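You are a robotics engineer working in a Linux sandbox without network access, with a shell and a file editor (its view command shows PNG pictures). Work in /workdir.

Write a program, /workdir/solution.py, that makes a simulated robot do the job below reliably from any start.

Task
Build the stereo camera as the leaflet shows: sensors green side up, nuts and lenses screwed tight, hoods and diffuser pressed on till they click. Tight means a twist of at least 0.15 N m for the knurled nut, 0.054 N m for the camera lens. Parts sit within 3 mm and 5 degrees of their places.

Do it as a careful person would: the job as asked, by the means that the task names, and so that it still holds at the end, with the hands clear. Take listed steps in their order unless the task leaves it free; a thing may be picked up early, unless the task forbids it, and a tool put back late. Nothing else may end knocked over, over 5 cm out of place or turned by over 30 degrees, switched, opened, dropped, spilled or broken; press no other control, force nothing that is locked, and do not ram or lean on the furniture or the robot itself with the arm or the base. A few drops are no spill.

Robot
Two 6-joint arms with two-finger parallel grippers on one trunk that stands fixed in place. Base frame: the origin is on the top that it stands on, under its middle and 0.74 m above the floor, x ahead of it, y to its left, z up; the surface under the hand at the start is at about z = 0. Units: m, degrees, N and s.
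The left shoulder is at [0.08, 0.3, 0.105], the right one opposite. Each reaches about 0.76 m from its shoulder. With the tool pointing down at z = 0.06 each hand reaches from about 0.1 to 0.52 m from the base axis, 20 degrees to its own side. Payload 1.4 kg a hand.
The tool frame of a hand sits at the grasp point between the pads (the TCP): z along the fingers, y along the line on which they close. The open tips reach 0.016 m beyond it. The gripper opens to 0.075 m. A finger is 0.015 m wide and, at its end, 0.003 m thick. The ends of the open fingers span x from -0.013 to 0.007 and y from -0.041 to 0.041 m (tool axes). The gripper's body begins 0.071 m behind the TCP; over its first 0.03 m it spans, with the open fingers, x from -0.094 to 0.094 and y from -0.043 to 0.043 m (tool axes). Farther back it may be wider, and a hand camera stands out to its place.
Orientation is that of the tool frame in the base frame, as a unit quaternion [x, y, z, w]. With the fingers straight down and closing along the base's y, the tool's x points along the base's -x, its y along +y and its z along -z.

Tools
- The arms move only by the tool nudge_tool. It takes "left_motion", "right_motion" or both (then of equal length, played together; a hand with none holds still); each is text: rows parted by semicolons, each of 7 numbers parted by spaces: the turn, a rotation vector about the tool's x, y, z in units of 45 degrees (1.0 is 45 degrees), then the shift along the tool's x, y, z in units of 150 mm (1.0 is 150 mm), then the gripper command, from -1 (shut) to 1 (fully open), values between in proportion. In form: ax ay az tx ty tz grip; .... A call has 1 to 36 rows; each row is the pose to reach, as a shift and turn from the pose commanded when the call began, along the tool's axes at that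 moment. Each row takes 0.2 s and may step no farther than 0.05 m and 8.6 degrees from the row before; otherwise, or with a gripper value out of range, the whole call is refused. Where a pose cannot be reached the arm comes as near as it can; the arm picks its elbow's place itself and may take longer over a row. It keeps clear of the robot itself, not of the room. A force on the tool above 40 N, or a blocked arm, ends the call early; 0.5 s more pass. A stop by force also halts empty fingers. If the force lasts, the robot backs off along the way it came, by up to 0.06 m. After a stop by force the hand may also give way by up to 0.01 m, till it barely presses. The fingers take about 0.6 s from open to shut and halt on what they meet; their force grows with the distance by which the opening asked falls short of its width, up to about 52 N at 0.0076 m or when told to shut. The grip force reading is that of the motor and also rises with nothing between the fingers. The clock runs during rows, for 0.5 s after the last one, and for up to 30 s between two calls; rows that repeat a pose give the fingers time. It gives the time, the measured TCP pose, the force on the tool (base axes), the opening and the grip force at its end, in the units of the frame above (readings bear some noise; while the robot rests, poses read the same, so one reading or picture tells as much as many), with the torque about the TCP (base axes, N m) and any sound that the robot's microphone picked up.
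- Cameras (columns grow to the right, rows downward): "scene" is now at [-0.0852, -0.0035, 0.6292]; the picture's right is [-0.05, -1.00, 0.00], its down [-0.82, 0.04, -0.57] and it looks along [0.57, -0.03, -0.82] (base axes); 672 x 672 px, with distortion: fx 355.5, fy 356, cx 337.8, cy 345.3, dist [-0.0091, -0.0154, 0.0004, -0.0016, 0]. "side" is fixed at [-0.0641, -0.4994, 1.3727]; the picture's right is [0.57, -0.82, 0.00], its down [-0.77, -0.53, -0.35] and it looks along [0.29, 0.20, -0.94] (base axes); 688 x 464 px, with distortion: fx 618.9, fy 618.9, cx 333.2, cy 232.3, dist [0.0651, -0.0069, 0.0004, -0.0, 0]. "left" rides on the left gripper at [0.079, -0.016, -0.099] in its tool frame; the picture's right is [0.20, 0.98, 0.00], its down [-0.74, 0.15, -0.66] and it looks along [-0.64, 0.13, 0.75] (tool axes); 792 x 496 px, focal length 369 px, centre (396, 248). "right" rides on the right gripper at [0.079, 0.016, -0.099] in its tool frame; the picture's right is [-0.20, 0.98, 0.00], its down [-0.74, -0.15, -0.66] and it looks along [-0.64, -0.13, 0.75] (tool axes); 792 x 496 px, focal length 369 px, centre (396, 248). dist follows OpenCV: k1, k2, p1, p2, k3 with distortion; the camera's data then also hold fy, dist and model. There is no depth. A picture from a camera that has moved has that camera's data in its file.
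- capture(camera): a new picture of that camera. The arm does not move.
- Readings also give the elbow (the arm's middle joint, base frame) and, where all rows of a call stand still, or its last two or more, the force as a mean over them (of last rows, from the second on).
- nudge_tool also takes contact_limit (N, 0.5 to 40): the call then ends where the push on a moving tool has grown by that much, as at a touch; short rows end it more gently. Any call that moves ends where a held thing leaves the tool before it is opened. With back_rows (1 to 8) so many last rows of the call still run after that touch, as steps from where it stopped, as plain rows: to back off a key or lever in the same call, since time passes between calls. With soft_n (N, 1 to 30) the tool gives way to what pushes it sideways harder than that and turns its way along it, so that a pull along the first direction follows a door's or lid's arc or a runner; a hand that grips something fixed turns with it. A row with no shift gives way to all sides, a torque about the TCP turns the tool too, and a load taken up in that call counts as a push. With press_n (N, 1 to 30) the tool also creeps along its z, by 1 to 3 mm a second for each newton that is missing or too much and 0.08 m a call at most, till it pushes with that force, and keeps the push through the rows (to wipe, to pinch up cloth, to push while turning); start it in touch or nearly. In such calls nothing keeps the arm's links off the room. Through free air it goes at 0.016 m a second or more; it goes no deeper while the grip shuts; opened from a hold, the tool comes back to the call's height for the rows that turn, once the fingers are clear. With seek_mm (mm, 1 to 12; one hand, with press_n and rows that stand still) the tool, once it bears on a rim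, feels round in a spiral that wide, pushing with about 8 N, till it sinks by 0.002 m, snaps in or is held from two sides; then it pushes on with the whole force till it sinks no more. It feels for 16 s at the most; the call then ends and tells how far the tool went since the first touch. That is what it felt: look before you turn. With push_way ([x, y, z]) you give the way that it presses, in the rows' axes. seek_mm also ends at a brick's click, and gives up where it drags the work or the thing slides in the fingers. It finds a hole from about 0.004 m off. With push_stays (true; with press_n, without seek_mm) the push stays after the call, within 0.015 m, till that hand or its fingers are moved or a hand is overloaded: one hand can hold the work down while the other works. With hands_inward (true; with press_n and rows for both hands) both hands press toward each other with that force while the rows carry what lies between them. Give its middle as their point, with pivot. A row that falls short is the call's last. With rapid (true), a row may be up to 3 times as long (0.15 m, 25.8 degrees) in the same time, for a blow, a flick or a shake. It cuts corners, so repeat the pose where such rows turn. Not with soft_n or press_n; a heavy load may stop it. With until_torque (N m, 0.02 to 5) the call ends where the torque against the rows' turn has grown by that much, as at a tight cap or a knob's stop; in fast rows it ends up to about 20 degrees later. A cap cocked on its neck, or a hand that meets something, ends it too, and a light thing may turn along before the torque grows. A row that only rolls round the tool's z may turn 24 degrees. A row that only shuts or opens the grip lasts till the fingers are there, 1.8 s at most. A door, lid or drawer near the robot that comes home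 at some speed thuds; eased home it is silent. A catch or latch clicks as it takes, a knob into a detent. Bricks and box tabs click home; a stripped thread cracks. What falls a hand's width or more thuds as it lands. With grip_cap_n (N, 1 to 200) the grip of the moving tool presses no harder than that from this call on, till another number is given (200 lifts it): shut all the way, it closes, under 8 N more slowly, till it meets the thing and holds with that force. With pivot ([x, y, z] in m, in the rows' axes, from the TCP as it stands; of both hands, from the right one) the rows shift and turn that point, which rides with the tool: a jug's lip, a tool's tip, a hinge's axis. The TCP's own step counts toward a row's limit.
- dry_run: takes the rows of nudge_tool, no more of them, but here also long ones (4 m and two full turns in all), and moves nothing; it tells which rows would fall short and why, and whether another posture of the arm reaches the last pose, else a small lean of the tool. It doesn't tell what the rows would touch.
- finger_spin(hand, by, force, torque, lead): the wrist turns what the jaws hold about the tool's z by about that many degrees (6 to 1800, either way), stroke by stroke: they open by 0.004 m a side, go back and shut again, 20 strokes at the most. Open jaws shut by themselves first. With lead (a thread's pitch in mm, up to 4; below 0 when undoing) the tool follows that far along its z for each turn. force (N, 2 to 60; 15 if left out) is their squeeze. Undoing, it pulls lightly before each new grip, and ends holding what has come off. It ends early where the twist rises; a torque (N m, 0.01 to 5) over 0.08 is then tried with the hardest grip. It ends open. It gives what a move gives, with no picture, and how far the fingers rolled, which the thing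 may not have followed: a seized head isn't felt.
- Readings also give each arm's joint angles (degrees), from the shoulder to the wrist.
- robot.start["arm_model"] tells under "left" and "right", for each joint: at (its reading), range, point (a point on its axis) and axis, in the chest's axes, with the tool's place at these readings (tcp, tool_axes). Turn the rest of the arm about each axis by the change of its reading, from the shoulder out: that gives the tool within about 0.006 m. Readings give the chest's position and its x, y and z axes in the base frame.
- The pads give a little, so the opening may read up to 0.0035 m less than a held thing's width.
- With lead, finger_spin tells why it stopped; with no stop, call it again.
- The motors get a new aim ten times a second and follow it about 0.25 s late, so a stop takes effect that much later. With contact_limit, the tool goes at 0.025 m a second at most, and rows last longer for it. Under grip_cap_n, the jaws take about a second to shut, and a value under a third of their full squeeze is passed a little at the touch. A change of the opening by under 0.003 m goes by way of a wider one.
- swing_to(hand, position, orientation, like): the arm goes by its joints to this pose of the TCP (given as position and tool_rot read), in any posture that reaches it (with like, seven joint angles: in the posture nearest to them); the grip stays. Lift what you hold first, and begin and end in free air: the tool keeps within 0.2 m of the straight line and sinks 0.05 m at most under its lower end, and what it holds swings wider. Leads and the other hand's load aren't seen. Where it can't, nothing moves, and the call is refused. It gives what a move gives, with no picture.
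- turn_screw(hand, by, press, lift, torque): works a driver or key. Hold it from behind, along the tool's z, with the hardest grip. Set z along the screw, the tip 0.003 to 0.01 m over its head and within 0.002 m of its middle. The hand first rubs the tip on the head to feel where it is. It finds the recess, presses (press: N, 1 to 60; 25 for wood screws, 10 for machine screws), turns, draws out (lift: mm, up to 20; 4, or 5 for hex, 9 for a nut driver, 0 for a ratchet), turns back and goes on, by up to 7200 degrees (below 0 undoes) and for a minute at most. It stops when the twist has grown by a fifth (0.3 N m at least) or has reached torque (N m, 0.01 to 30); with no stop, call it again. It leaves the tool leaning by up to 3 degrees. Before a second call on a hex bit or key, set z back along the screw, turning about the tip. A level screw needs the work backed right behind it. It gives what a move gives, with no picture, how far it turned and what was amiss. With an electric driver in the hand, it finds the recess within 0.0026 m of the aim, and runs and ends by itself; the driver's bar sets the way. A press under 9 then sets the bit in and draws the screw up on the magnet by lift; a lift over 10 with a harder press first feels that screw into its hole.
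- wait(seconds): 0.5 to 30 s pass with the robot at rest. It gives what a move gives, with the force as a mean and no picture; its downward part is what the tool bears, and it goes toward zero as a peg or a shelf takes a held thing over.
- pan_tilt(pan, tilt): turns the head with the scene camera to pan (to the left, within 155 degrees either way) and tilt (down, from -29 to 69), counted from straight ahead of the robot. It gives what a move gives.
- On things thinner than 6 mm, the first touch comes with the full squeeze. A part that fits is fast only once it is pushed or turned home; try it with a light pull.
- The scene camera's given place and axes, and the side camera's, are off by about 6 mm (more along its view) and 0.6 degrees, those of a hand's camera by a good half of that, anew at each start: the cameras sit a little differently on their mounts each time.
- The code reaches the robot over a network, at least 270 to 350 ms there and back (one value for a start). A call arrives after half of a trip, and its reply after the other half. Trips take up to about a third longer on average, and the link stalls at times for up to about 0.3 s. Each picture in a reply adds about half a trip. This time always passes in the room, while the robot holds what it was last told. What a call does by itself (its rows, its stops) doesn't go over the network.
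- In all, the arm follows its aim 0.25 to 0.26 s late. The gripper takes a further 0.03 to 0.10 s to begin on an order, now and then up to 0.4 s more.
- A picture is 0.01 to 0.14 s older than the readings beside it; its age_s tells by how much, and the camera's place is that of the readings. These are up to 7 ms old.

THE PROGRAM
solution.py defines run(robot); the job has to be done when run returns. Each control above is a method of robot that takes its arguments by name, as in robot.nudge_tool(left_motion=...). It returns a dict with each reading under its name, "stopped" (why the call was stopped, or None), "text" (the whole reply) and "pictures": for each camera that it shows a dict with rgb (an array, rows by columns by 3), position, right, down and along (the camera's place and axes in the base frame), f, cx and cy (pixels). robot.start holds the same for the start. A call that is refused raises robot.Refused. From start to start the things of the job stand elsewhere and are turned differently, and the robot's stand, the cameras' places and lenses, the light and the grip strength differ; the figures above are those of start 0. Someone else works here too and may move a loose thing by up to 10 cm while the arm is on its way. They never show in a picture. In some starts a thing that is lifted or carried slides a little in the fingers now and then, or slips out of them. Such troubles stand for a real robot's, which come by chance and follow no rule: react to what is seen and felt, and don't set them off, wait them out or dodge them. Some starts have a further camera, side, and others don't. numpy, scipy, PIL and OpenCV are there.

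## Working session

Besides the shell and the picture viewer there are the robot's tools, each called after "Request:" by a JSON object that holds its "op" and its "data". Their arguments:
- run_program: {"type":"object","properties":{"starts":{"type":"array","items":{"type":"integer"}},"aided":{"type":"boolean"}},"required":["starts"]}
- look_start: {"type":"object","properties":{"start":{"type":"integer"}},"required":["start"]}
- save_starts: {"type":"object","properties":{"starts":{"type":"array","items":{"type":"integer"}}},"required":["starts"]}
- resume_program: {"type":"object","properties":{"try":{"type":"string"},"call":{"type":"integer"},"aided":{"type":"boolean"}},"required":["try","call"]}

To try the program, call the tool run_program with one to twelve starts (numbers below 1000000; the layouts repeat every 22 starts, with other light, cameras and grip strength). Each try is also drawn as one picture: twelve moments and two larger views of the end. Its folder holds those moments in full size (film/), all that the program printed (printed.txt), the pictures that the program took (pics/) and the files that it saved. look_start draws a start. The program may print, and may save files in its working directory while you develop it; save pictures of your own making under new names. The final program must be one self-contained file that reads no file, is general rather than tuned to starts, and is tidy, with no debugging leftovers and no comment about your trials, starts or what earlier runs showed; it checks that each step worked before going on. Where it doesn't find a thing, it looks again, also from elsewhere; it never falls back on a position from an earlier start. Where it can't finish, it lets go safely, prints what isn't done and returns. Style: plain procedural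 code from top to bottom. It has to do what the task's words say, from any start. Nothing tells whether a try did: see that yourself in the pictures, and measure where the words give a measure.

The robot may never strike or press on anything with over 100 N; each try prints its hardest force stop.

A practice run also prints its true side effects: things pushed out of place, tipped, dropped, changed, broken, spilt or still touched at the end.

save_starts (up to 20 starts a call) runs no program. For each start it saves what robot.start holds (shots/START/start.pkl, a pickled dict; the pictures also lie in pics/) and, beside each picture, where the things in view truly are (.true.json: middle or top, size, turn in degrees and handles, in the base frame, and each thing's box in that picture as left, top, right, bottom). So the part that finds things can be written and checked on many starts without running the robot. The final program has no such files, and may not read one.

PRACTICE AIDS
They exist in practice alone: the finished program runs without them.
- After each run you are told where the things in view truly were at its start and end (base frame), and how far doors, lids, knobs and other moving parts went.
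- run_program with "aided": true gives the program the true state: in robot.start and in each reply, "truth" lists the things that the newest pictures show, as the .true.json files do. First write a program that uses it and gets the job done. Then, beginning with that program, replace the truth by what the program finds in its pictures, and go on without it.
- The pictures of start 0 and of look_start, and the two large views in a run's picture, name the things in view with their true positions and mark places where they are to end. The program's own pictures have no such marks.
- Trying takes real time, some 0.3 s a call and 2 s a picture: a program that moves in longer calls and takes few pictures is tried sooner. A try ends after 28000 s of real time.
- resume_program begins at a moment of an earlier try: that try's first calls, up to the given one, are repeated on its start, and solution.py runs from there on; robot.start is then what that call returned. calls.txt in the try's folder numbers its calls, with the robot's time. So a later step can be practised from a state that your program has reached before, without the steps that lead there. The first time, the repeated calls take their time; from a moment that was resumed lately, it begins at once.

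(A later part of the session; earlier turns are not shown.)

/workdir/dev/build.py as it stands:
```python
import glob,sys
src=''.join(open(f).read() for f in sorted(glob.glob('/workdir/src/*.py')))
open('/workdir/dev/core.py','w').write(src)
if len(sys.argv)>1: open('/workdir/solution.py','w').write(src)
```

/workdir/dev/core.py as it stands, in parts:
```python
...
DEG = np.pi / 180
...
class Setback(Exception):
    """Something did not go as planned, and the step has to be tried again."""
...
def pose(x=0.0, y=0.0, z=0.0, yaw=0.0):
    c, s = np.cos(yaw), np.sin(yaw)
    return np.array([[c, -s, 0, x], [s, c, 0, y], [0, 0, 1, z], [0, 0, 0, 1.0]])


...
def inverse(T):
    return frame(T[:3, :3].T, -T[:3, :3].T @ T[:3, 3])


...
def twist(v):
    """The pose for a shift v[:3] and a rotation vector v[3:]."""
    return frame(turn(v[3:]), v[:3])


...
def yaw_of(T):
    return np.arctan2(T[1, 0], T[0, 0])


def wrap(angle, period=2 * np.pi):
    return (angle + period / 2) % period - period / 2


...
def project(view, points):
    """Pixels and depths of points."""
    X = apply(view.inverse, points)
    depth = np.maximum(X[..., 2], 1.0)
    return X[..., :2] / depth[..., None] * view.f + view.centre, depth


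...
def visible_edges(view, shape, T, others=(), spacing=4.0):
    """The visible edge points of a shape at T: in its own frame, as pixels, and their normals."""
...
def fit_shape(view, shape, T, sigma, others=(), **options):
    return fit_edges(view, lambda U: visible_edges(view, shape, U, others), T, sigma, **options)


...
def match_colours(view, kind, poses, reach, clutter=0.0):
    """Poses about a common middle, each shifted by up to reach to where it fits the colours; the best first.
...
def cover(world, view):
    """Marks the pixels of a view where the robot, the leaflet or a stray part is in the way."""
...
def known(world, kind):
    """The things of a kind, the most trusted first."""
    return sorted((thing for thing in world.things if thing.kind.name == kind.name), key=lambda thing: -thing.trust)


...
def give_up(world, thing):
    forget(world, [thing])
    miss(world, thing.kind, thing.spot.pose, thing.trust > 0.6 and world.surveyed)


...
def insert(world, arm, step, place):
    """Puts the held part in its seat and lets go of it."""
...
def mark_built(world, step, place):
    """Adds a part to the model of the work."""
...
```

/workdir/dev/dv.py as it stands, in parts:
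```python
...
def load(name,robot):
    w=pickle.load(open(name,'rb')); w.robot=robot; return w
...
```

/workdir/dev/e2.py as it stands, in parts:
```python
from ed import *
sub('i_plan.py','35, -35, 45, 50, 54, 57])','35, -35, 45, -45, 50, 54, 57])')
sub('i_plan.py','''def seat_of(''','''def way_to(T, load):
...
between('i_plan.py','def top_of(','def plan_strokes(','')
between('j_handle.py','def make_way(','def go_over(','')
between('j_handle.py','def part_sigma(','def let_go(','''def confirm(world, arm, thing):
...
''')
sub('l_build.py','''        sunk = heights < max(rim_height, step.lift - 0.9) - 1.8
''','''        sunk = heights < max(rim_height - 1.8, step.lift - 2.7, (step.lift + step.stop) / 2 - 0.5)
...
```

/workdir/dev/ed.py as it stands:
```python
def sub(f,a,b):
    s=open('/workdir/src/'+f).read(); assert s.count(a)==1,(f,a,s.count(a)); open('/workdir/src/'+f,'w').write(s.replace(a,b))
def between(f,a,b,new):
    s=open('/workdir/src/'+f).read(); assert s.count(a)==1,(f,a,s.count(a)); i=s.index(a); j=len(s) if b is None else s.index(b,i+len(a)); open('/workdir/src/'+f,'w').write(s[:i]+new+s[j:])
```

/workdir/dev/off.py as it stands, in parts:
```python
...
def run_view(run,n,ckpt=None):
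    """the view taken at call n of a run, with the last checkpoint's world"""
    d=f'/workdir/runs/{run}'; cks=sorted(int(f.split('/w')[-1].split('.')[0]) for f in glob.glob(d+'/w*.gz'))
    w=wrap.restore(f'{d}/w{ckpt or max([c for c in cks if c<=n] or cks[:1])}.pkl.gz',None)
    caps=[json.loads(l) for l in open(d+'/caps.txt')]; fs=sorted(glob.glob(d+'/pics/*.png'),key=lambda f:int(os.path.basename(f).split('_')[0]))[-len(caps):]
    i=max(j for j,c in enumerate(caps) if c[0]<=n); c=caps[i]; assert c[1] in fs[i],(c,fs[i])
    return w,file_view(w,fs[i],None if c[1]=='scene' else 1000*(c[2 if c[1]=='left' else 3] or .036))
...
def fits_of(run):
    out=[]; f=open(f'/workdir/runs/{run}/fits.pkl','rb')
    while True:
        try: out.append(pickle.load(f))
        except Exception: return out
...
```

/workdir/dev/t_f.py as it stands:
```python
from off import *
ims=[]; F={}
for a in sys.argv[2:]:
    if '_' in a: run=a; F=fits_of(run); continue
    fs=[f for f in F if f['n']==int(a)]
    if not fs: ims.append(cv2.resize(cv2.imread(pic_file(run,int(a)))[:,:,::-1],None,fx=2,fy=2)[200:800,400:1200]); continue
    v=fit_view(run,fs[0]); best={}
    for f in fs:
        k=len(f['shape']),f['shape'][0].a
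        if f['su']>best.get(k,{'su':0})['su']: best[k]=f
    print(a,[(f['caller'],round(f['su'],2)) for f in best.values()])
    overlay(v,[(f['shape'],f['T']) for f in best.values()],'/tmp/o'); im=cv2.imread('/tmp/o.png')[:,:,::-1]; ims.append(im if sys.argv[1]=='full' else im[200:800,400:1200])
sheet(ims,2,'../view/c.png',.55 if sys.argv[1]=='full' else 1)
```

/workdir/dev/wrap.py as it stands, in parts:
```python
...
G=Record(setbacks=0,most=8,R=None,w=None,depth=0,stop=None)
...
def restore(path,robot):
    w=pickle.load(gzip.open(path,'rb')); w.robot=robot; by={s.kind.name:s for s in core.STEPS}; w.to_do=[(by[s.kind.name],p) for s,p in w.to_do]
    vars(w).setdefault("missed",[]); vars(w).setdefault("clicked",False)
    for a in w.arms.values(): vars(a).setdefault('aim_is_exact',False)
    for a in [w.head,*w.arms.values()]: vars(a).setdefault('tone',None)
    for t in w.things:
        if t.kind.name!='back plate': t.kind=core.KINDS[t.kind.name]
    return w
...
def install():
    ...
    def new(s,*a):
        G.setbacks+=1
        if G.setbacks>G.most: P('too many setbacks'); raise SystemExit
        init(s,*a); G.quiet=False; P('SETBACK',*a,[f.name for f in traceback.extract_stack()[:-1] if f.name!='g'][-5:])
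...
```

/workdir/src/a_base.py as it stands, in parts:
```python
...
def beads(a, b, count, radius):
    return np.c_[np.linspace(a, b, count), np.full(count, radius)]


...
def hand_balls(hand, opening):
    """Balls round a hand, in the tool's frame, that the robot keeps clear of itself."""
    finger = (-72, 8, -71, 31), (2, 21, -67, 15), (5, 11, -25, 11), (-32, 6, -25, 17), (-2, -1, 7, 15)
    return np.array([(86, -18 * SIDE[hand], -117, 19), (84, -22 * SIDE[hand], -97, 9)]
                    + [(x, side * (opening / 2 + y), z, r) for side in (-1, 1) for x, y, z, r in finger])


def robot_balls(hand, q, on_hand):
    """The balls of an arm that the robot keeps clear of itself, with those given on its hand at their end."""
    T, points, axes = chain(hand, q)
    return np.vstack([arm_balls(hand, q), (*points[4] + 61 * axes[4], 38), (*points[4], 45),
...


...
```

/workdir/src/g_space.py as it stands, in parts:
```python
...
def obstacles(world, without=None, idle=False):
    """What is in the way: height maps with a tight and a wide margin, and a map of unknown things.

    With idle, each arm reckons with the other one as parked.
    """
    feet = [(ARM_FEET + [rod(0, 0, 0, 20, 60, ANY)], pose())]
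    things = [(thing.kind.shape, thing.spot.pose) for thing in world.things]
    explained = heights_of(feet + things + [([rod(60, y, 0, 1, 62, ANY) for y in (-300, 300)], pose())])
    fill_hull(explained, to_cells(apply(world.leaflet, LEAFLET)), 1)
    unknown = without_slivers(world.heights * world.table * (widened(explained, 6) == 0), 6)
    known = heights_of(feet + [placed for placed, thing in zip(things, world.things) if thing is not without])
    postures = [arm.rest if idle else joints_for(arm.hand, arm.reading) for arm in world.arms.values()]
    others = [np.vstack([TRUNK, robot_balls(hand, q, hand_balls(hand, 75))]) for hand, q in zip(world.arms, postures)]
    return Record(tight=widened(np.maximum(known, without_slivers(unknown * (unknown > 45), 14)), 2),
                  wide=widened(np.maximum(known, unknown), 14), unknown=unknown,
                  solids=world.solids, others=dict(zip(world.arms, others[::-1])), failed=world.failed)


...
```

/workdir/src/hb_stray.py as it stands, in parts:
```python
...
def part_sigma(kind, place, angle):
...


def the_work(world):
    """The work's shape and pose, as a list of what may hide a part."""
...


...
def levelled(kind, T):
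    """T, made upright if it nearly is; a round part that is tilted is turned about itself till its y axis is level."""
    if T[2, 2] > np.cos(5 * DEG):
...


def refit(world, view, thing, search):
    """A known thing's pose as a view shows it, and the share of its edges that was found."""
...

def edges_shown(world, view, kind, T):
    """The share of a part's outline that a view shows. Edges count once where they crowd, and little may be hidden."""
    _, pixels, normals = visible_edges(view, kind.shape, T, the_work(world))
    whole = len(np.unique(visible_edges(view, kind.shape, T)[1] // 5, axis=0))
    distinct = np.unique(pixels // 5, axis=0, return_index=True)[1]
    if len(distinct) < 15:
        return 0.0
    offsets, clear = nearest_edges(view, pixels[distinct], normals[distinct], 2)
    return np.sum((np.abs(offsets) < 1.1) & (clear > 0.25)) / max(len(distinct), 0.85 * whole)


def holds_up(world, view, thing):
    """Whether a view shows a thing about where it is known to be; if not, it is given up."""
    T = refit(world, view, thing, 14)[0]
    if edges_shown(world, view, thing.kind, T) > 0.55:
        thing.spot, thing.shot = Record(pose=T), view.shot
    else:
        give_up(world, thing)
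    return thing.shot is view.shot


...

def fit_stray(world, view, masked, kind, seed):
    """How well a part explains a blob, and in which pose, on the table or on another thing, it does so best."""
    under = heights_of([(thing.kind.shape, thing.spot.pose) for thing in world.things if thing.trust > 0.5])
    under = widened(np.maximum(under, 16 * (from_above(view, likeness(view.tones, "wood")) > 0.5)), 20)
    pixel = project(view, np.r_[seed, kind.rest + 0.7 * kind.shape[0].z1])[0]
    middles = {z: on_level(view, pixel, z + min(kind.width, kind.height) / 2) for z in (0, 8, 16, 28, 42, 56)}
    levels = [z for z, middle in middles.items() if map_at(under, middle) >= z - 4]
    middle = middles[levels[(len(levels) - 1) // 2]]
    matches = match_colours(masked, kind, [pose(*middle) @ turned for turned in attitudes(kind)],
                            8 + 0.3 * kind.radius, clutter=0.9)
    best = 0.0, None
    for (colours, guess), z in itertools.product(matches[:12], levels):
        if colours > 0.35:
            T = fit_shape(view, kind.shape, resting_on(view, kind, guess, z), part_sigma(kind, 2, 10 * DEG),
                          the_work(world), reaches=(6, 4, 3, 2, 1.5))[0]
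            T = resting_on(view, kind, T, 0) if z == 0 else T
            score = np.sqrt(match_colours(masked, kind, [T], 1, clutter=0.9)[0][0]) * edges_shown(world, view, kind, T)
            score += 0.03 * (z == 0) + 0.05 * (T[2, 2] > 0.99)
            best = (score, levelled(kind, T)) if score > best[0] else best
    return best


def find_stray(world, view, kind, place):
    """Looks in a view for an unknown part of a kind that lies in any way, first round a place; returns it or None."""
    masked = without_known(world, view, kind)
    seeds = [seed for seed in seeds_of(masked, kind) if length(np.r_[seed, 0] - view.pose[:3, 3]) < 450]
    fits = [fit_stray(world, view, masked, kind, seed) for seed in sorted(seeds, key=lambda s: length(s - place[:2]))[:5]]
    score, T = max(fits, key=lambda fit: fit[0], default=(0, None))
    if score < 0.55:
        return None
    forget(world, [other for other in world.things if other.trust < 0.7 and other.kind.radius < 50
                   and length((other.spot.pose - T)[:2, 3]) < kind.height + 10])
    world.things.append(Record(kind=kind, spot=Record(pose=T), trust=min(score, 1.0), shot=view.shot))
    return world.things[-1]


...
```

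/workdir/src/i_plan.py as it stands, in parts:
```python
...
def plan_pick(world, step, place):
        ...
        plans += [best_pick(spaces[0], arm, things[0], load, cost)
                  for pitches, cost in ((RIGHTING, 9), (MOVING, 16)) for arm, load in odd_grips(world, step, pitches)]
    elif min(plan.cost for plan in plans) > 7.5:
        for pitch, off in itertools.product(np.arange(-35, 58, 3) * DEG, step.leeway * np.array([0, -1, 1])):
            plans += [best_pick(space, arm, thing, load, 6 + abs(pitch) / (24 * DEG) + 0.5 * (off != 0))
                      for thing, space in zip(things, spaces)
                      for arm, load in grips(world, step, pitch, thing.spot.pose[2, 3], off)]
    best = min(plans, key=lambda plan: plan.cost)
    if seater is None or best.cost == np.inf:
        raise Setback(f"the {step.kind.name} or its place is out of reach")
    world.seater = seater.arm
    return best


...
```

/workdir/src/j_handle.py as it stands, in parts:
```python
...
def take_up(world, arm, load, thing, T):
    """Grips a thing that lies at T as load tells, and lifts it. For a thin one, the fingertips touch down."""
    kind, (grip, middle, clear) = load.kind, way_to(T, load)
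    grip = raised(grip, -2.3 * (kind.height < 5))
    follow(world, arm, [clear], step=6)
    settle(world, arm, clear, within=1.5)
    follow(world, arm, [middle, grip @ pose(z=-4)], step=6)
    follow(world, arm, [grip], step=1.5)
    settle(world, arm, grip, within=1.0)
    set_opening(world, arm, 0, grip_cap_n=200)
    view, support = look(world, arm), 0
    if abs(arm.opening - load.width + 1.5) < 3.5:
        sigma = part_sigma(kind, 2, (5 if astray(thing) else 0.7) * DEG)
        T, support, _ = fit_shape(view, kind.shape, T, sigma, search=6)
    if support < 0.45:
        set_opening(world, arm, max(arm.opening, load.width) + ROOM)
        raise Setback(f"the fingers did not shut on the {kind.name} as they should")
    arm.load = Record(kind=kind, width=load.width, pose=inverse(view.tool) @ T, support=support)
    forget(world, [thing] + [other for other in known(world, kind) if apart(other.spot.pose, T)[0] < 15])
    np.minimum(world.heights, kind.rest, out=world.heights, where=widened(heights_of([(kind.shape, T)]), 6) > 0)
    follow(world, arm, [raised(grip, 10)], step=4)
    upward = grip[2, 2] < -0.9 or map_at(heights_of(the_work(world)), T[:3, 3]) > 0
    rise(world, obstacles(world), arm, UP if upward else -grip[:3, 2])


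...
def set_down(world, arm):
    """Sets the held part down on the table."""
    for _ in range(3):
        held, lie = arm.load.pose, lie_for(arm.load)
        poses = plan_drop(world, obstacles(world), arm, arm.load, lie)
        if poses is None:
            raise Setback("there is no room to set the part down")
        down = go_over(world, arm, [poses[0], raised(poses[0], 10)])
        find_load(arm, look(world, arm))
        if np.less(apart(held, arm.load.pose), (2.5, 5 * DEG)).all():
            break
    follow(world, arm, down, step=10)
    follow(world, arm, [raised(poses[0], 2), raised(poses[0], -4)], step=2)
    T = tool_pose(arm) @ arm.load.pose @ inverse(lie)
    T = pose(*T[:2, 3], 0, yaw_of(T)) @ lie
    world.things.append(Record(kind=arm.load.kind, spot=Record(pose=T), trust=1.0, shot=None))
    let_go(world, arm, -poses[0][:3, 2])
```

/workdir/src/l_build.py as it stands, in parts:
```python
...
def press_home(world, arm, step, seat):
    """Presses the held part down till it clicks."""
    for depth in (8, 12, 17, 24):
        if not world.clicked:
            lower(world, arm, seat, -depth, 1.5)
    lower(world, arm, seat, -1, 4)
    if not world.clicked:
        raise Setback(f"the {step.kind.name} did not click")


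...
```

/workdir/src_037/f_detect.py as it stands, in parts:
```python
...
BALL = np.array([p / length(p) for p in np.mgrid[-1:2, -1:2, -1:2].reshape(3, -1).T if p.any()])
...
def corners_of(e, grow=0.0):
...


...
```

```bash
cd /workdir/src; sed -n 1,150p f_detect.py; cat ../dev/t_s.py
```

```text
# ---------------------------------------------------------------- finding things in pictures

CELL, MAP_CORNER, MAP_SIZE = 2.0, np.array([-400.0, -950.0]), (700, 950)
LEAFLET = np.array([(0, -210, 0), (0, 210, 0), (149, 210, 257), (149, -210, 257),
                    (185, -210, 0), (185, 210, 0)], float)
BALL = np.array([p / length(p) for p in np.mgrid[-1:2, -1:2, -1:2].reshape(3, -1).T if p.any()])


def tones_of(rgb):
    """Brightness, redness and greenness of each pixel."""
    logs = np.log(cv2.GaussianBlur(rgb.astype(np.float32), (0, 0), 0.7) + 8)
    return logs @ np.float32([[1 / 3, 1, -0.5], [1 / 3, 0, 1], [1 / 3, -1, -0.5]])


def table_tone(tones, expected=None):
    """The tone of the table top: near that expected, or else that of the bluest of the large surfaces."""
    tones = tones[::4, ::4].reshape(-1, 3)
    if expected is None:
        greyish = tones[(tones[:, 0] > 3.9) & (np.abs(tones[:, 1:] - (-0.25, 0.06)) < (0.4, 0.08)).all(1)]
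        expected = np.percentile(greyish, 25, axis=0)
    for _ in range(2):
        near = tones[(np.abs(tones - expected) < (0.9, 0.12, 0.05)).all(1)]
        expected = np.median(near, axis=0) if len(near) > 300 else expected
    return np.float32(expected)


def likeness(tones, colour):
    best = 0
    for ranges in COLOURS[colour]:
        low, high = np.float32(ranges[::2]), np.float32(ranges[1::2])
        off = [(channel - np.clip(channel, a, b)) / np.float32(soft)
               for channel, a, b, soft in zip(cv2.split(tones), low, high, (0.15, 0.06, 0.035))]
        best = np.maximum(best, cv2.exp(-np.minimum(off[0] ** 2 + off[1] ** 2 + off[2] ** 2, 20)))
    return best


def to_cells(xy):
    return (np.asarray(xy)[..., :2] - MAP_CORNER) / CELL


def from_above(view, image, z=0.0, step=1):
    """An image of a view laid out on the map (every step-th cell), as if all it shows were at the height z."""
    lens = np.array([[view.f, 0, view.centre[0]], [0, view.f, view.centre[1]], [0, 0, 1]])
    plane = np.array([[CELL * step, 0, MAP_CORNER[0]], [0, CELL * step, MAP_CORNER[1]], [0, 0, z], [0, 0, 1]])
    H = lens @ view.inverse[:3] @ plane
    columns, rows = MAP_SIZE[0] // step, MAP_SIZE[1] // step
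    laid = cv2.warpPerspective(np.float32(image), H, (columns, rows), flags=cv2.INTER_LINEAR | cv2.WARP_INVERSE_MAP)
    depth = np.float32(H[2, 0] * np.arange(columns)) + np.float32(H[2, 1] * np.arange(rows)[:, None] + H[2, 2])
    return laid * ((depth > 30) & (depth < 3.2 * (view.pose[2, 3] - z)))


def fill_hull(image, pixels, value):
    corners = np.round(np.clip(pixels, -5000, 5000) * 8).astype(np.int32)
    cv2.fillConvexPoly(image, cv2.convexHull(corners), value, shift=3)


def rim(e, z, grow=0.0):
    """The corners of a solid's cross-section at the height z."""
    angles = np.arange(16) * np.pi / 8
    unit = [(-1, -1), (1, -1), (1, 1), (-1, 1)] if e.kind == "box" else np.c_[np.cos(angles), np.sin(angles)]
    return np.c_[np.multiply(unit, (e.a + grow, e.b + grow)) + (e.x, e.y), np.full(len(unit), z)]


def corners_of(e, grow=0.0):
    return np.vstack([rim(e, e.z0, grow), rim(e, e.z1, grow)])


def heights_spanned(kind, T):
    """The lowest and the highest point of a part at T."""
    heights = apply(T, np.vstack([corners_of(e) for e in kind.shape] + [(0, 0, 0)]))[:, 2]
    return heights.min(), heights.max()


def painted(view, shape, T, size):
    """The shape's silhouette in a square view, and the part of it that has each colour."""
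    names = [ANY, *COLOURS]
    labels, eye = np.zeros((size, size), np.uint8), apply(inverse(T), view.pose[:3, 3])
    for e in sorted(shape, key=lambda e: e.z1 * np.sign(eye[2])):
        if e.z1 > e.z0:
            fill_hull(labels, project(view, apply(T, corners_of(e)))[0], 1 + names.index(e.side))
        if eye[2] > e.z1:
            fill_hull(labels, project(view, apply(T, rim(e, e.z1)))[0], 1 + names.index(e.top))
    return labels > 0, {names[k - 1]: labels == k for k in np.unique(labels) if k > 1}


def match_colours(view, kind, poses, reach, clutter=0.0):
    """Poses about a common middle, each shifted by up to reach to where it fits the colours; the best first.

    Table is expected round the part; clutter tells how far any other colour than its own will do as well.
    """
    middle = apply(poses[0], (0, 0, kind.shape[0].z1 / 2))
    scale = max(1.1, kind.radius / 40)
    half, slide = int((np.hypot(kind.radius, kind.height * 0.75) + 8) / scale), int(np.ceil(reach / scale))
    along = middle - view.pose[:3, 3]
    right = np.cross(view.pose[:3, 1], along)
    axes = np.array([v / length(v) for v in (right, np.cross(along, right), along)]).T
    patch = Record(f=length(along) / scale, centre=np.full(2, float(half)))
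    place_camera(patch, frame(axes, view.pose[:3, 3]))
    grid = np.dstack([*np.meshgrid(*[np.arange(-half - slide, half + slide + 1) / patch.f] * 2)])
    source = project(view, apply(patch.pose, 100 * np.dstack([grid, np.ones(grid.shape[:2])])))[0].astype(np.float32)
    tones = cv2.remap(view.tones, source, None, cv2.INTER_LINEAR)
    seen = cv2.remap(np.uint8(~view.covered), source, None, cv2.INTER_NEAREST) > 0
    maps = {colour: np.where(seen, likeness(tones, colour), np.float32(0.5))
            for colour in {"table", "wood", kind.colour} | {c for e in kind.shape for c in (e.top, e.side) if c}}
    ground = np.max([maps["table"], maps["wood"] * (1.0 if kind.rest else 0.5), clutter * (1 - maps[kind.colour])], 0)

    def share(likely, mask):
        return cv2.matchTemplate(likely, np.float32(mask / mask.sum()), cv2.TM_CCORR)

    matches = []
    for T in poses:
        silhouette, colours = painted(patch, kind.shape, T, 2 * half + 1)
        if colours:
            away = cv2.distanceTransform(np.uint8(~silhouette), cv2.DIST_L2, 3)
            weights = {colour: np.sqrt(mask.sum()) for colour, mask in colours.items()}
            score = sum(weights[c] * share(maps[c], colours[c]) for c in colours) / sum(weights.values())
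            score = score * share(ground, (away > 1.5) & (away < 5))
            row, column = np.unravel_index(score.argmax(), score.shape)
            moved = on_level(patch, patch.centre + (column - slide, row - slide), middle[2]) - middle
            matches.append((score.max(), pose(*moved) @ T))
    return sorted(matches, key=lambda match: -match[0]) or [(0.0, poses[0])]


def seeds_of(view, kind):
    """Places within reach where the picture has a blob of the kind's colour and size, with table round it."""
    (step, contrast), level = (2, 1.5) if kind.radius < 50 else (5, 1.1), kind.rest + 0.7 * kind.shape[0].z1
    blob, ground = (from_above(view, likeness(view.tones, colour) * ~view.covered, level, step)
                    for colour in (kind.colour, "table"))
    size = int(1.9 * kind.radius / CELL / step) | 1
    near = cv2.GaussianBlur(cv2.blur(blob, (size, size)), (0, 0), size / 6)
    wide = 2 * size + 9
    peaks = ((near == cv2.dilate(near, np.ones((size // 2 | 1,) * 2))) & (near > 0.12)
             & (cv2.blur(ground, (wide, wide)) > 0.25) & (near > contrast * cv2.blur(blob, (wide, wide))))
    seeds = np.argwhere(peaks)[:, ::-1] * step * CELL + MAP_CORNER
    return [seed for seed in seeds if min(length(seed - arm_base(hand)[:2]) for hand in SIDE) < 830]


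def table_sigma(kind, place=4.0, height=0.5):
    """How far a thing that stands on the table may be from where it is expected."""
    return place, place, height, 0.3 * DEG, 0.3 * DEG, 4 * DEG if kind.period else 1e-3


def detect(view, kinds, around=None):
    """The things of these kinds that a view shows, best first; around = (place, distance) limits the search."""
    found = []
    for kind in kinds:
        yaws = np.arange(0, kind.period or 0.01, min(4.5 / kind.radius, 15 * DEG) if kind.radius < 50 else 4 * DEG)
        for seed in seeds_of(view, kind):
"""t_s.py RUN kind n... : find_stray on pictures"""
from off import *
import core
ims=[]
for a in sys.argv[1:]:
    if '_' in a: run=a; continue
    if not a.isdigit(): k=KINDS[a]; continue
    w,v=run_view(run,int(a)); t0=time.time()
    for t in known(w,k):
        if t.trust<.7 or os.environ.get('ALL'): forget(w,[t])
    m=without_known(w,v,k); res=[fit_stray(w,v,m,k,s) for s in seeds_of(m,k)]
    print(run,a,k.name,f'{time.time()-t0:.1f}s',[(float(round(s,2)),T[:3,3].round().tolist(),round(np.arccos(min(1,T[2,2]))/DEG)) for s,T in res if T is not None and s>.4],len(res))
    res=[r for r in res if r[1] is not None]
    if res:
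        s,T=max(res,key=lambda r:r[0]); overlay(v,[(k.shape,T)],'/tmp/o',3); im=cv2.imread('/tmp/o.png')[:,:,::-1]; p=project(v,apply(T,(0,0,k.height/2)))[0]*3
        ims.append(cv2.getRectSubPix(np.ascontiguousarray(im),(300,300),tuple(p)))
sheet(ims,5,'/workdir/view/c.png',1)
```

```bash
cd /workdir; cat > /tmp/e4.py <<'E'
import sys; sys.path.insert(0,'/workdir/dev')
from ed import *
import os; os.chdir('/workdir/src')
f='hb_stray.py'
sub(f,'''def edges_shown(world, view, kind, T):''','''def edges_shown(view, kind, T, others):''')
sub(f,"visible_edges(view, kind.shape, T, the_work(world))","visible_edges(view, kind.shape, T, others)")
sub(f,"edges_shown(world, view, thing.kind, T) > 0.55","edges_shown(view, thing.kind, T, the_work(world)) > 0.55")
sub(f,"""            score = np.sqrt(match_colours(masked, kind, [T], 1, clutter=0.9)[0][0]) * edges_shown(world, view, kind, T)
            score += 0.03 * (z == 0) + 0.05 * (T[2, 2] > 0.99)
            best = (score, levelled(kind, T)) if score > best[0] else best
    return best
""","""            score = likelihood(view, masked, kind, T, the_work(world)) + 0.03 * (z == 0)
            best = (score, levelled(kind, T)) if score > best[0] else best
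    return best


def fit_seated(world, view, step, place):
    \"\"\"How well, and in which pose, a view shows a part that has fallen onto its seat.\"\"\"
    best, kind = (0.0, None), step.kind
    for work in known(world, world.work_kind)[:1]:
        T, support = refit(world, view, work, 12) if project(view, work.spot.pose[:3, 3])[1] > 50 else (None, 0)
        if support > 0.5:
            seat, others = T @ pose(place, 0, step.home), [(work.kind.shape, T)]
            tilts = [pose(0, 0, step.lift, yaw) @ twist((0, 0, 0, 0, 20 * DEG, 0)) @ pose(yaw=-yaw)
                     for yaw in np.arange(0, 360, 45) * DEG]
            for guess in [pose(z=z) for z in np.linspace(step.stop, step.lift, 3)] + tilts:
                T = fit_shape(view, kind.shape, seat @ guess, part_sigma(kind, 1.5, 5 * DEG), others,
                              reaches=(6, 4, 3, 2, 1.5))[0]
                score = likelihood(view, view, kind, T, others)
                best = (score, levelled(kind, T)) if score > best[0] else best
    return best
""")
sub(f,"def fit_stray(",'''def likelihood(view, masked, kind, T, others):
    """How well a part at T fits a view's edges and a masked view's colours; upright is likelier."""
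    colours = match_colours(masked, kind, [T], 1, clutter=0.9)[0][0]
    return np.sqrt(colours) * edges_shown(view, kind, T, others) + 0.05 * (T[2, 2] > 0.99)


def fit_stray(''')
E
python /tmp/e4.py; python dev/build.py; cd dev; cat > t_seat.py <<'E'
from off import *
out={}
for run in sys.argv[1:]:
    F=fits_of(run); seen={}
    for f in F:
        if f['caller']=='<genexpr>' and f['su']>.6: seen.setdefault(f['built'],[]).append(f['n'])
    for b,ns in seen.items():
        w,v=run_view(run,ns[-1],max(c for c in [int(x.split('/w')[-1].split('.')[0]) for x in glob.glob(f'../runs/{run}/w*.gz')] if c<ns[-1]))
        if 17-len(w.to_do)!=b: continue
        cover(w,v); step,place=w.to_do[0]; s,T=fit_seated(w,v,step,place); out.setdefault(step.kind.name,[[],[]])[0].append(s)
        mark_built(w,step,place)
        if w.to_do: step,place=w.to_do[0]; s,T=fit_seated(w,v,step,place); out.setdefault(step.kind.name,[[],[]])[1].append(s)
for k,(a,b) in out.items(): print(k,np.sort(a)[:8],'| empty',np.sort(b)[::-1][:8])
E
cat > t_seat2.py <<'E'
from off import *
for run,ns in (('037_start106',(1113,1116,1119,1122,1128)),('037_start110',(714,717,720,723,729)),('037_start109',(742,745,748,751))):
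    for n in ns:
        w,v=run_view(run,n); cover(w,v); t=time.time(); s,T=fit_seated(w,v,*w.to_do[0]); print(run,n,round(s,2),T is not None and (T[:3,3].round(),round(np.arccos(T[2,2])/DEG)),f'{time.time()-t:.1f}s')
E
(python t_seat2.py > /tmp/p1.txt 2>&1; python t_seat.py 037_start105 032_start27 >> /tmp/p1.txt 2>&1) & python t_seat.py 037_start104 037_start101 037_start106 032_start22 2>&1 | tail -12; wait; cat /tmp/p1.txt
```

```text
Traceback (most recent call last):
  File "/workdir/dev/t_seat.py", line 10, in <module>
    cover(w,v); step,place=w.to_do[0]; s,T=fit_seated(w,v,step,place); out.setdefault(step.kind.name,[[],[]])[0].append(s)
    ~~~~~^^^^^
  File "/workdir/dev/core.py", line 1012, in cover
    balls = [robot_balls(hand, q)[:8 if hand == view.shot.owner.hand else None] for hand, q in view.joints.items()]
             ~~~~~~~~~~~^^^^^^^^^
TypeError: robot_balls() missing 1 required positional argument: 'on_hand'
Traceback (most recent call last):
  File "/workdir/dev/t_seat2.py", line 4, in <module>
    w,v=run_view(run,n); cover(w,v); t=time.time(); s,T=fit_seated(w,v,*w.to_do[0]); print(run,n,round(s,2),T is not None and (T[:3,3].round(),round(np.arccos(T[2,2])/DEG)),f'{time.time()-t:.1f}s')
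                         ~~~~~^^^^^
  File "/workdir/dev/core.py", line 1012, in cover
    balls = [robot_balls(hand, q)[:8 if hand == view.shot.owner.hand else None] for hand, q in view.joints.items()]
             ~~~~~~~~~~~^^^^^^^^^
TypeError: robot_balls() missing 1 required positional argument: 'on_hand'
Traceback (most recent call last):
  File "/workdir/dev/t_seat.py", line 10, in <module>
    cover(w,v); step,place=w.to_do[0]; s,T=fit_seated(w,v,step,place); out.setdefault(step.kind.name,[[],[]])[0].append(s)
    ~~~~~^^^^^
  File "/workdir/dev/core.py", line 1012, in cover
    balls = [robot_balls(hand, q)[:8 if hand == view.shot.owner.hand else None] for hand, q in view.joints.items()]
             ~~~~~~~~~~~^^^^^^^^^
TypeError: robot_balls() missing 1 required positional argument: 'on_hand'
```

```bash
cd /workdir/src; grep -n -B6 -A16 'robot_balls' e_views.py f_detect.py h_survey.py | grep -v '^--' | cut -d- -f3- | cut -c1-130 | head -40; grep -n 'MAST' *.py
```

```text
    return thing.spot.pose[2, 2] < 0.995 or abs(thing.spot.pose[2, 3] - thing.kind.rest) > 3


def cover(world, view):
    """Marks the pixels of a view where the robot, the leaflet or a stray part is in the way."""
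    mask = np.uint8(view.covered)
f_detect.py:237:    balls = [robot_balls(hand, q)[:8 if hand == view.shot.owner.hand else None] for hand, q in view.joints.items()
    solids = [ball[:3] + (ball[3] + 4) * BALL for ball in np.vstack([MAST, *balls])]
    solids += [corners_of(foot, 5) for foot in ARM_FEET]
    solids += [apply(thing.spot.pose, corners_of(e, 2)) for thing in filter(astray, world.things)
               for e in thing.kind.shape]
    if world.leaflet is not None:
        solids.append(apply(world.leaflet, LEAFLET * (1, 1.03, 1.03)))
    for corners in solids:
        fill_solid(view, mask, corners)
    view.covered = mask > 0
    return view
f_detect.py:238:    solids = [ball[:3] + (ball[3] + 4) * BALL for ball in np.vstack([MAST, *balls])]
```

```bash
cd /workdir; cat > /tmp/e5.py <<'E'
import sys; sys.path.insert(0,'/workdir/dev')
from ed import *
import os; os.chdir('/workdir/src')
s=open('a_base.py').read(); i=s.index('TRUNK =')
s=s[:i]+'''POSTS = np.vstack([beads((60, y, 20), (60, y, 71), 3, 44.5) for y in (-300, 300)])
KEEP_OUT = np.vstack([POSTS, (0, 0, 26, 48), beads((2, 0, 74), (-176, 0, 540), 24, 23),
                      *[beads((60, y - 72, 35), (60, y + 72, 35), 8, 37.5) for y in (-300, 300)]])
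TRUNK = np.vstack([POSTS + (0, 0, 0, 3), (0, 0, 10, 56), (0, 0, 45, 45), beads((-10, 0, 75), (-150, 0, 540), 20, 27)])
OPEN_HAND = np.array([(86, 0, -106, 30), (35, 0, -115, 22)]
                     + [(x, side * y, z, r) for side in (-1, 1) for x, y, z, r in
                        ((-70, 38, -70, 38), (-20, 38, -65, 38), (-12, 43, -25, 27), (0, 38, 2, 16))])
'''
open('a_base.py','w').write(s)
sub('g_space.py',"np.vstack([TRUNK, robot_balls(hand, q, hand_balls(hand, 75))]) for hand","np.vstack([KEEP_OUT, robot_balls(hand, q, OPEN_HAND)]) for hand")
between('f_detect.py',"    balls = [robot_balls(hand, q)[:8","    solids += [corners_of(foot","""    balls = [robot_balls(hand, q, OPEN_HAND)[:7 if hand == view.shot.owner.hand else None]
             for hand, q in view.joints.items()]
    solids = [ball[:3] + (ball[3] + 5) * BALL for ball in np.vstack([TRUNK, *balls])]
""")
E
python /tmp/e5.py; python dev/build.py; cd dev; (python t_seat2.py > /tmp/p1.txt 2>&1; python t_seat.py 037_start105 032_start27 >> /tmp/p1.txt 2>&1) & python t_seat.py 037_start104 037_start101 037_start106 032_start22 2>&1 | tail -12; wait; cat /tmp/p1.txt
```

```text
sensor board [0.12 0.79 0.8  0.8  0.8  0.82 0.83] | empty [0.05 0.05 0.05]
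light filter [0.63 0.7  0.71 0.72 0.72 0.72 0.74 0.81] | empty [0.24 0.22 0.21 0.21 0.05 0.05 0.05 0.05]
lens holder [0.81 0.83 0.91 0.92 0.93 0.94 0.96] | empty [0.21 0.12 0.11 0.11 0.05 0.05 0.05]
projector [0.8  0.84 0.88] | empty [0.23 0.13 0.12 0.05]
spacer [0.58 0.79 0.8  0.83 0.83 0.84 0.87 0.89] | empty [0.32 0.15 0.1  0.09 0.08 0.05 0.05]
front plate [0. 0. 0. 0.] | empty [0.23 0.19 0.18 0.14]
nut [0.24 0.41] | empty [0.26 0.21 0.14 0.05 0.05]
lens [0.   0.35 0.43 0.44 0.59 0.6  0.63 0.63] | empty [0.21 0.21 0.05 0.05 0.05]
hood [0.85 0.89 0.9  0.91 0.94] | empty [0.25 0.21 0.21 0.15 0.05 0.05 0.05]
diffuser [0.77 0.83] | empty [0.14 0.13]
037_start106 1113 0.91 (array([336.,  58.,  44.]), 0) 0.4s
037_start106 1116 0.95 (array([336.,  59.,  43.]), 0) 0.5s
037_start106 1119 0.91 (array([335.,  58.,  43.]), 0) 0.4s
037_start106 1122 0.94 (array([335.,  57.,  43.]), 0) 0.4s
037_start106 1128 0.78 (array([336.,  57.,  45.]), 0) 0.3s
037_start110 714 0.72 (array([312., -11.,  42.]), 0) 0.3s
037_start110 717 0.66 (array([314.,  -9.,  42.]), 0) 0.3s
037_start110 720 0.65 (array([313., -10.,  41.]), 0) 0.3s
037_start110 723 0.67 (array([313., -11.,  41.]), 0) 0.3s
037_start110 729 0.0 False 0.0s
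037_start109 742 0.49 (array([351., 315.,  43.]), 26) 0.4s
037_start109 745 0.66 (array([353., 313.,  42.]), 26) 0.4s
037_start109 748 0.56 (array([351., 315.,  43.]), 25) 0.4s
037_start109 751 0.68 (array([351., 314.,  44.]), 24) 0.3s
sensor board [0.   0.8  0.83 0.84] | empty [0.05 0.05]
light filter [0.54 0.59 0.6  0.67] | empty [0.3  0.22 0.05 0.  ]
lens holder [0.89 0.9  0.92] | empty [0.05 0.05 0.05]
projector [0.69] | empty [0.25 0.23]
spacer [0.67 0.75 0.82 0.85] | empty [0.05 0.05 0.05]
front plate [0. 0.] | empty [0.18 0.12]
nut [0.   0.28] | empty [0.05 0.05 0.  ]
lens [0.41 0.49 0.63 0.64] | empty [0.19 0.14 0.05]
hood [0.   0.92 0.92] | empty [0.31 0.15 0.05 0.05]
diffuser [0.75] | empty [0.19]
```

```bash
cd /workdir; cat > /tmp/e6.py <<'E'
import sys; sys.path.insert(0,'/workdir/dev')
from ed import *
import os; os.chdir('/workdir/src')
f='hb_stray.py'
sub(f,"""    score, T = max(fits, key=lambda fit: fit[0], default=(0, None))
""","""    fits += [fit_seated(world, view, step, seat) for step, seat in world.to_do[:1] if step.kind is kind]
    score, T = max(fits, key=lambda fit: fit[0], default=(0, None))
""")
sub(f,"                score = likelihood(view, view, kind, T, others)\n","                score = likelihood(view, view, kind, T, others) + 0.05\n")
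f='i_plan.py'
sub(f,"""    if seater is None or best.cost == np.inf:
        raise Setback(f"the {step.kind.name} or its place is out of reach")
""","""    if best.cost == np.inf:
        for thing in things:
            give_up(world, thing)
        raise Setback(f"the {step.kind.name} is out of reach")
    if seater is None:
        raise Setback(f"the {step.kind.name}'s place is out of reach")
""")
f='j_handle.py'
sub(f,"pose=inverse(view.tool) @ T, support=support)","pose=inverse(view.tool) @ T, support=support, upside_down=False)")
sub(f,"""    T = pose(*T[:2, 3], 0, yaw_of(T)) @ lie
""","""    T = pose(*T[:2, 3], 0, yaw_of(T)) @ lie
    if arm.load.upside_down:
        T = T @ twist((0, 0, arm.load.kind.height, np.pi, 0, 0))
""")
f='l_build.py'
sub(f,'''    """Presses the held part down till it clicks."""''','''    """Presses the held part down till it clicks. A hood's ends look alike, but only one of them catches."""''')
sub(f,"""    if not world.clicked:
        raise Setback(f"the {step.kind.name} did not click")""","""    if not world.clicked:
        arm.load.upside_down = step.kind.name == "hood"
        raise Setback(f"the {step.kind.name} did not click")""")
E
python /tmp/e6.py; python dev/build.py; sed -i 's/    for t in w.things:\n        if t.kind.name/&/' dev/wrap.py; python - <<'E'
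import sys; sys.path.insert(0,'/workdir/dev')
from ed import *
sub('/workdir/dev/wrap.py',"    for t in w.things:\n        if t.kind.name!='back plate'","    for a in w.arms.values():\n        if a.load: vars(a.load).setdefault('upside_down',False)\n    for t in w.things:\n        if t.kind.name!='back plate'")
sub('/workdir/dev/wrap.py',"        G.setbacks+=1\n","        G.setbacks+=.25 if isinstance(s,core.NoWay) else 1\n")
E
cd dev; ./lg.sh 037_start104 822 850 'round' 130 | head -24;  ./lg.sh 037_start105 1065 1190 'round|MOVED|plan' 130 | tail -28
```

```text
[822] MOVED camera lens (318 335 82) tilt 2 from (308 214 82)
[826] lined (0.3 -1.2 10.2 -0.1 0.2 -0.3) sag 0
[831] lower -1.7 (-0.7 -0.3 2.6 -0 0.1 0.1) aim (0 0)
[832] lower -2.8 (-0.8 -0.5 2.6 -0 -0 0.1) aim (-0.8 -0.3)
[833] SETBACK the work is not where it was <in_seat find_work>
[834] MOVED lens holder (314 336 49) tilt 1 from (315 336 61)
[840] lined (1.6 0.9 11.1 -0.4 0 0.2) sag 0
[842] lower -1.7 (-0.1 -0.3 3.4 -0.3 -0.2 0.1) aim (0 0)
[843] lower -2.8 (-0.1 -0.3 3.4 -0.3 -0.2 0.1) aim (-0.1 -0.3)
[844] held True (-1 0.1 -0) along -0.5 across 0.8
[1065] seen z 0.36 su 0.98
[1083] picked open 23.2 su 0.89 (-0.6 0.1 -0.7 -0.5 -1.1 0.1)
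[1087] load (-2.2 0.3 2 -0.5 -1.7 0) su 0.85
[1094] lined (0.4 -0.4 13.9 -0 -0.4 -0.1) sag 0
[1098] lower 0 (0.3 0.5 10.4 0.1 -0.2 0.2) aim (0 0)
[1104] lower 0 (-0.9 0.6 10.3 0.4 -0.3 -0) aim (-2.1 0.1)
[1110] lower 0 (-1.5 0.1 10.1 0.5 -0.5 -0) aim (-3 -0.2)
[1116] lower 0 (-2.3 0.6 10.3 0.5 -0.5 -0) aim (-3.8 0.2)
[1122] lower 0 (-3 0.5 10.3 0.8 -0.7 0) aim (-4.6 -0)
[1128] lower 0 (-1 -0.3 10.2 0.4 -0.5 0.1) aim (-2.1 -1)
[1134] lower 0 (-1.9 -0.5 10.3 0.7 -0.7 0) aim (-3.8 -1.2)
[1140] lower 0 (-3 0.4 10.4 0.7 -0.8 0) aim (-5.6 -0.1)
[1144] lower 0 (-2 1.5 10 0.4 -0.6 0.1) aim (-3.9 0.8)
[1150] lower 0 (-3.9 0.4 10 0.7 -0.8 -0.1) aim (-6.2 -0.1)
[1156] lower 0 (-0.7 -0.1 10.1 0.8 -0.5 0.2) aim (-2.2 -1.2)
[1162] lower 0 (-2.2 -1.1 10.1 0.7 -0.7 -0.1) aim (-4.9 -1.6)
[1168] lower 0 (-0.6 -0.4 10.3 0.7 -0.3 0.3) aim (-2 -1.4)
[1174] lower 0 (-2.7 0.4 10.4 0.8 -0.7 0) aim (-5.2 0.8)
[1180] lower 0 (-3 1.1 9.9 0.4 -0.5 0.1) aim (-5.6 1.3)
[1186] lower 0 (-3.1 -0.5 10.4 0.7 -0.7 0) aim (-5.9 -0.7)
[1187] SETBACK the diffuser found no way in <insert find_way_in>Traceback (most recent call last):
  File "<stdin>", line 3, in <module>
  File "/workdir/dev/ed.py", line 2, in sub
    s=open('/workdir/src/'+f).read(); assert s.count(a)==1,(f,a,s.count(a)); open('/workdir/src/'+f,'w').write(s.replace(a,b))
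      ~~~~^^^^^^^^^^^^^^^^^^^
FileNotFoundError: [Errno 2] No such file or directory: '/workdir/src//workdir/dev/wrap.py'
```

```bash
cd /workdir/dev; python - <<'E'
s=open('wrap.py').read()
s=s.replace("    for t in w.things:\n        if t.kind.name!='back plate'","    for a in w.arms.values():\n        if a.load: vars(a.load).setdefault('upside_down',False)\n    for t in w.things:\n        if t.kind.name!='back plate'")
s=s.replace("        G.setbacks+=1\n","        G.setbacks+=.25 if isinstance(s,core.NoWay) else 1\n"); open('wrap.py','w').write(s)
E
awk '{n=substr($1,2)+0} n>=1065 && n<=1098 || n>=1187' ../runs/037_start105/out.txt | cut -c1-130 | head -30; python t_f.py crop 037_start105 1087 1094 1191 037_start104 833
```

```text
[1065 1822s]   seen z 0.36 su 0.98
[1065 1822s] ===== diffuser 0 cpu200 03:55
[1065 1822s]  plan right pitch 24 q6 -41 w24.2 cost 3.0 True (582.4 -198.7 19.4) trust 0.81
[1069 1828s]  observe right True 1 of 5
[1069 1828s]  plan right pitch 24 q6 -41 w24.2 cost 2.6 True (582.5 -199.0 19.4) trust 0.81
[1083 1845s]  picked open 23.2 su 0.89 (-0.6 0.1 -0.7 -0.5 -1.1 0.1)
[1087 1852s]   load (-2.2 0.3 2.0 -0.5 -1.7 0.0) su 0.85
[1087 1852s]   work (0.9 1.6 0.3 0.4 -0.1 0.3) su 0.82
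[1092 1858s]   work (1.3 -0.4 0.3 0.3 -0.0 -0.3) su 0.85
[1094 1860s]   work (0.0 0.2 0.1 0.3 0.0 -0.0) su 0.84
[1094 1860s]   lined (0.4 -0.4 13.9 -0.0 -0.4 -0.1) F(0.9 0.6 0.6) sag 0.0
[1098 1868s]   lower 0.0 (0.3 0.5 10.4 0.1 -0.2 0.2) F(0.9 0.4 6.6) aim (0.0 0.0)
[1187 2023s] SETBACK the diffuser found no way in ['main', 'run', 'build_in', 'insert', 'find_way_in']
[1187 2023s] ===== diffuser 0 cpu203 04:04
[1192 2030s]   load (1.4 -0.3 -1.5 0.1 1.4 0.0) su 0.88
[1192 2030s]   work (-1.2 0.5 -0.0 0.1 0.1 0.0) su 0.83
[1194 2032s]   work (-0.0 0.3 -0.0 0.2 0.1 -0.0) su 0.86
[1194 2032s]   lined (-1.4 -2.0 9.7 -0.2 0.8 -0.1) F(0.1 0.8 0.8) sag 0.0
[1199 2041s]   lower 0.0 (0.1 -1.0 8.8 0.0 -0.4 0.1) F(-0.1 -0.2 6.5) aim (0.0 0.0)
[1205 2051s]   lower 0.0 (-0.0 -1.8 8.9 -0.2 -0.9 -0.1) F(-0.8 -1.1 4.5) aim (-1.0 0.6)
[1211 2062s]    !! nudge_tool None {'heard': 'snap'}
[1211 2062s]   lower 0.0 (-1.8 0.7 2.5 0.0 -0.4 0.1) F(1.6 0.2 2.8) aim (-1.5 1.6)
[1212 2063s]   lower -4.0 (-1.5 0.4 1.6 -0.0 -0.5 0.1) F(0.3 0.2 5.3) aim (-2.3 2.2)
[1213 2064s]   lower -1.0 (-1.4 0.3 1.9 -0.0 -0.5 0.1) F(-0.3 -0.3 2.0) aim (-2.3 2.2)
[1216 2067s]   seen z 1.00 su 0.95
[1219 2075s] end cpu204
1087 [('find_load', np.float64(0.85)), ('find_work', np.float64(0.82))]
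1094 [('find_load', np.float64(0.92)), ('find_work', np.float64(0.84))]Traceback (most recent call last):
  File "/workdir/dev/t_f.py", line 6, in <module>
    if not fs: ims.append(cv2.resize(cv2.imread(pic_file(run,int(a)))[:,:,::-1],None,fx=2,fy=2)[200:800,400:1200]); continue
                                                ~~~~~~~~^^^^^^^^^^^^
  File "/workdir/dev/off.py", line 61, in pic_file
    return cache[run][n]
           ~~~~~~~~~~^^^
KeyError: 1191
```

View /workdir/view/c.png

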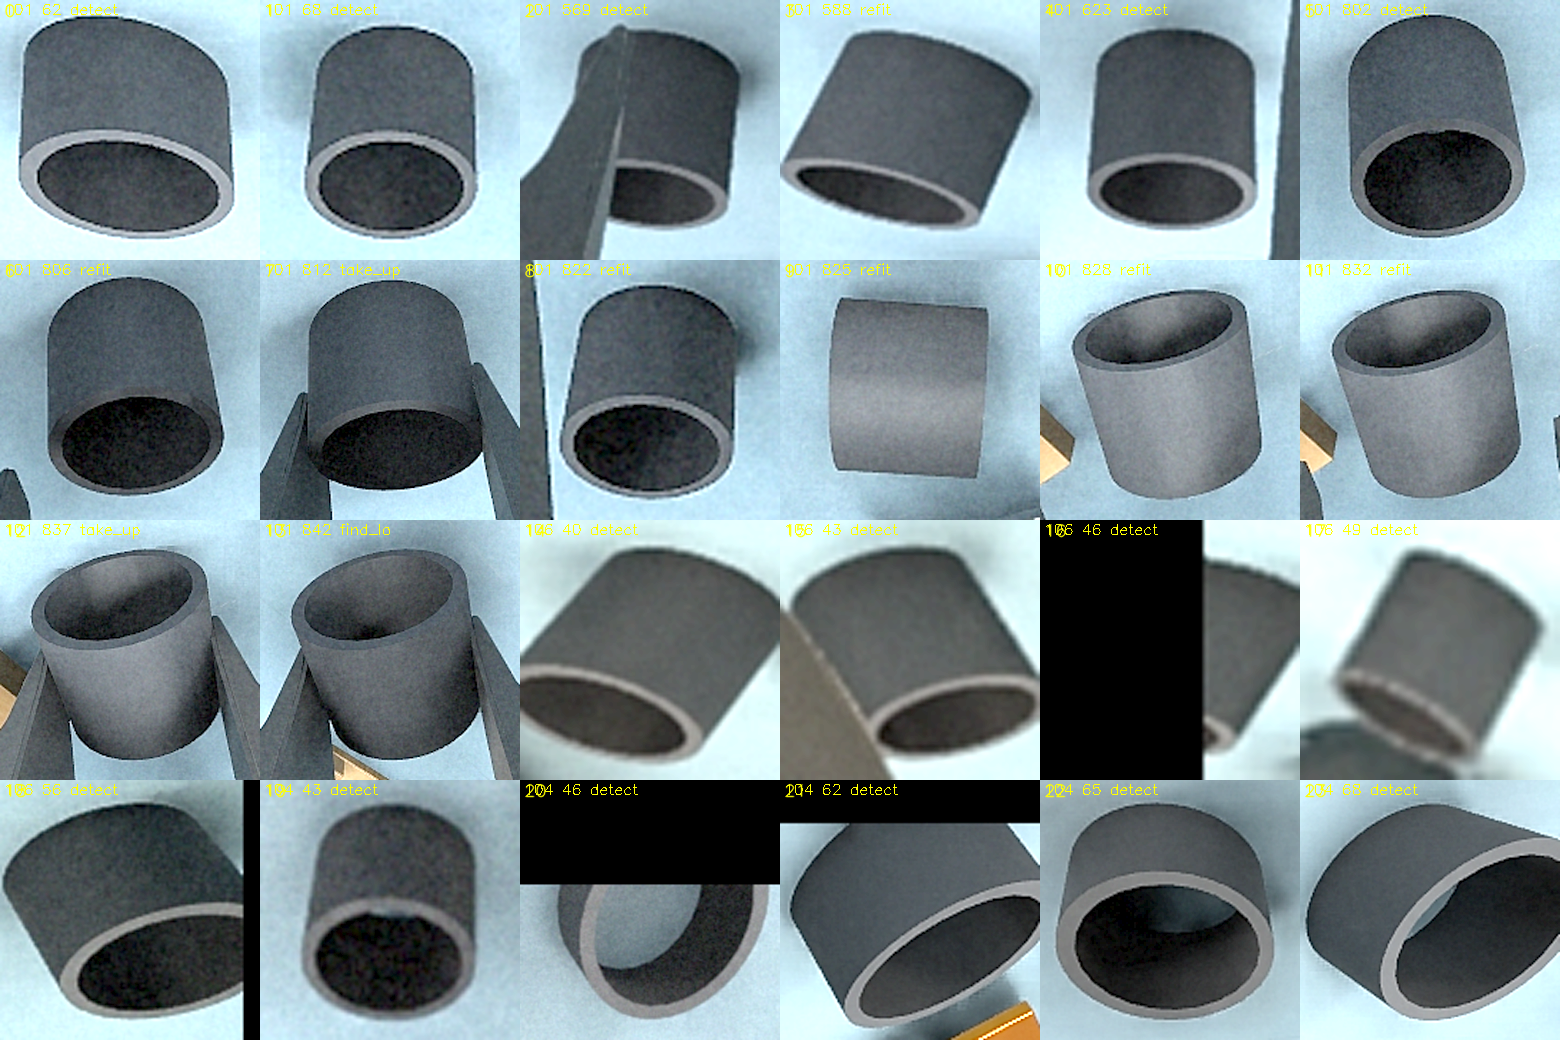

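```bash
cd /workdir/dev; python t_f.py full 037_start104 826 833 840 844; grep -E '^\[8(2[4-9]|3[0-9]|4[0-4]) ' ../runs/037_start104/out.txt | grep -E 'work|lower' | cut -c1-120
```

```text
826 [('find_load', np.float64(0.92)), ('find_work', np.float64(0.64))]
833 [('find_load', np.float64(0.91)), ('find_work', np.float64(0.5))]
840 [('find_load', np.float64(0.96)), ('find_work', np.float64(0.74))]
844 [('find_load', np.float64(0.91)), ('find_work', np.float64(0.76))]
[824 1312s]   work (0.1 0.1 0.3 -0.7 -0.2 0.4) su 0.66
[826 1315s]   work (-0.1 -0.3 0.5 -0.8 -0.2 0.0) su 0.64
[831 1325s]   lower -1.7 (-0.7 -0.3 2.6 -0.0 0.1 0.1) F(1.4 -0.3 1.6) aim (0.0 0.0)
[832 1326s]   lower -2.8 (-0.8 -0.5 2.6 -0.0 -0.0 0.1) F(0.6 -0.1 3.6) aim (-0.8 -0.3)
[833 1326s] SETBACK the work is not where it was ['run', 'build_in', 'insert', 'in_seat', 'find_work']
[838 1333s]   work (-0.2 1.2 -0.5 0.3 -0.2 0.0) su 0.74
[840 1336s]   work (-1.1 0.0 -0.0 0.5 -0.4 -0.2) su 0.74
[842 1341s]   lower -1.7 (-0.1 -0.3 3.4 -0.3 -0.2 0.1) F(0.3 0.6 4.0) aim (0.0 0.0)
[843 1342s]   lower -2.8 (-0.1 -0.3 3.4 -0.3 -0.2 0.1) F(0.4 0.8 4.5) aim (-0.1 -0.3)
```

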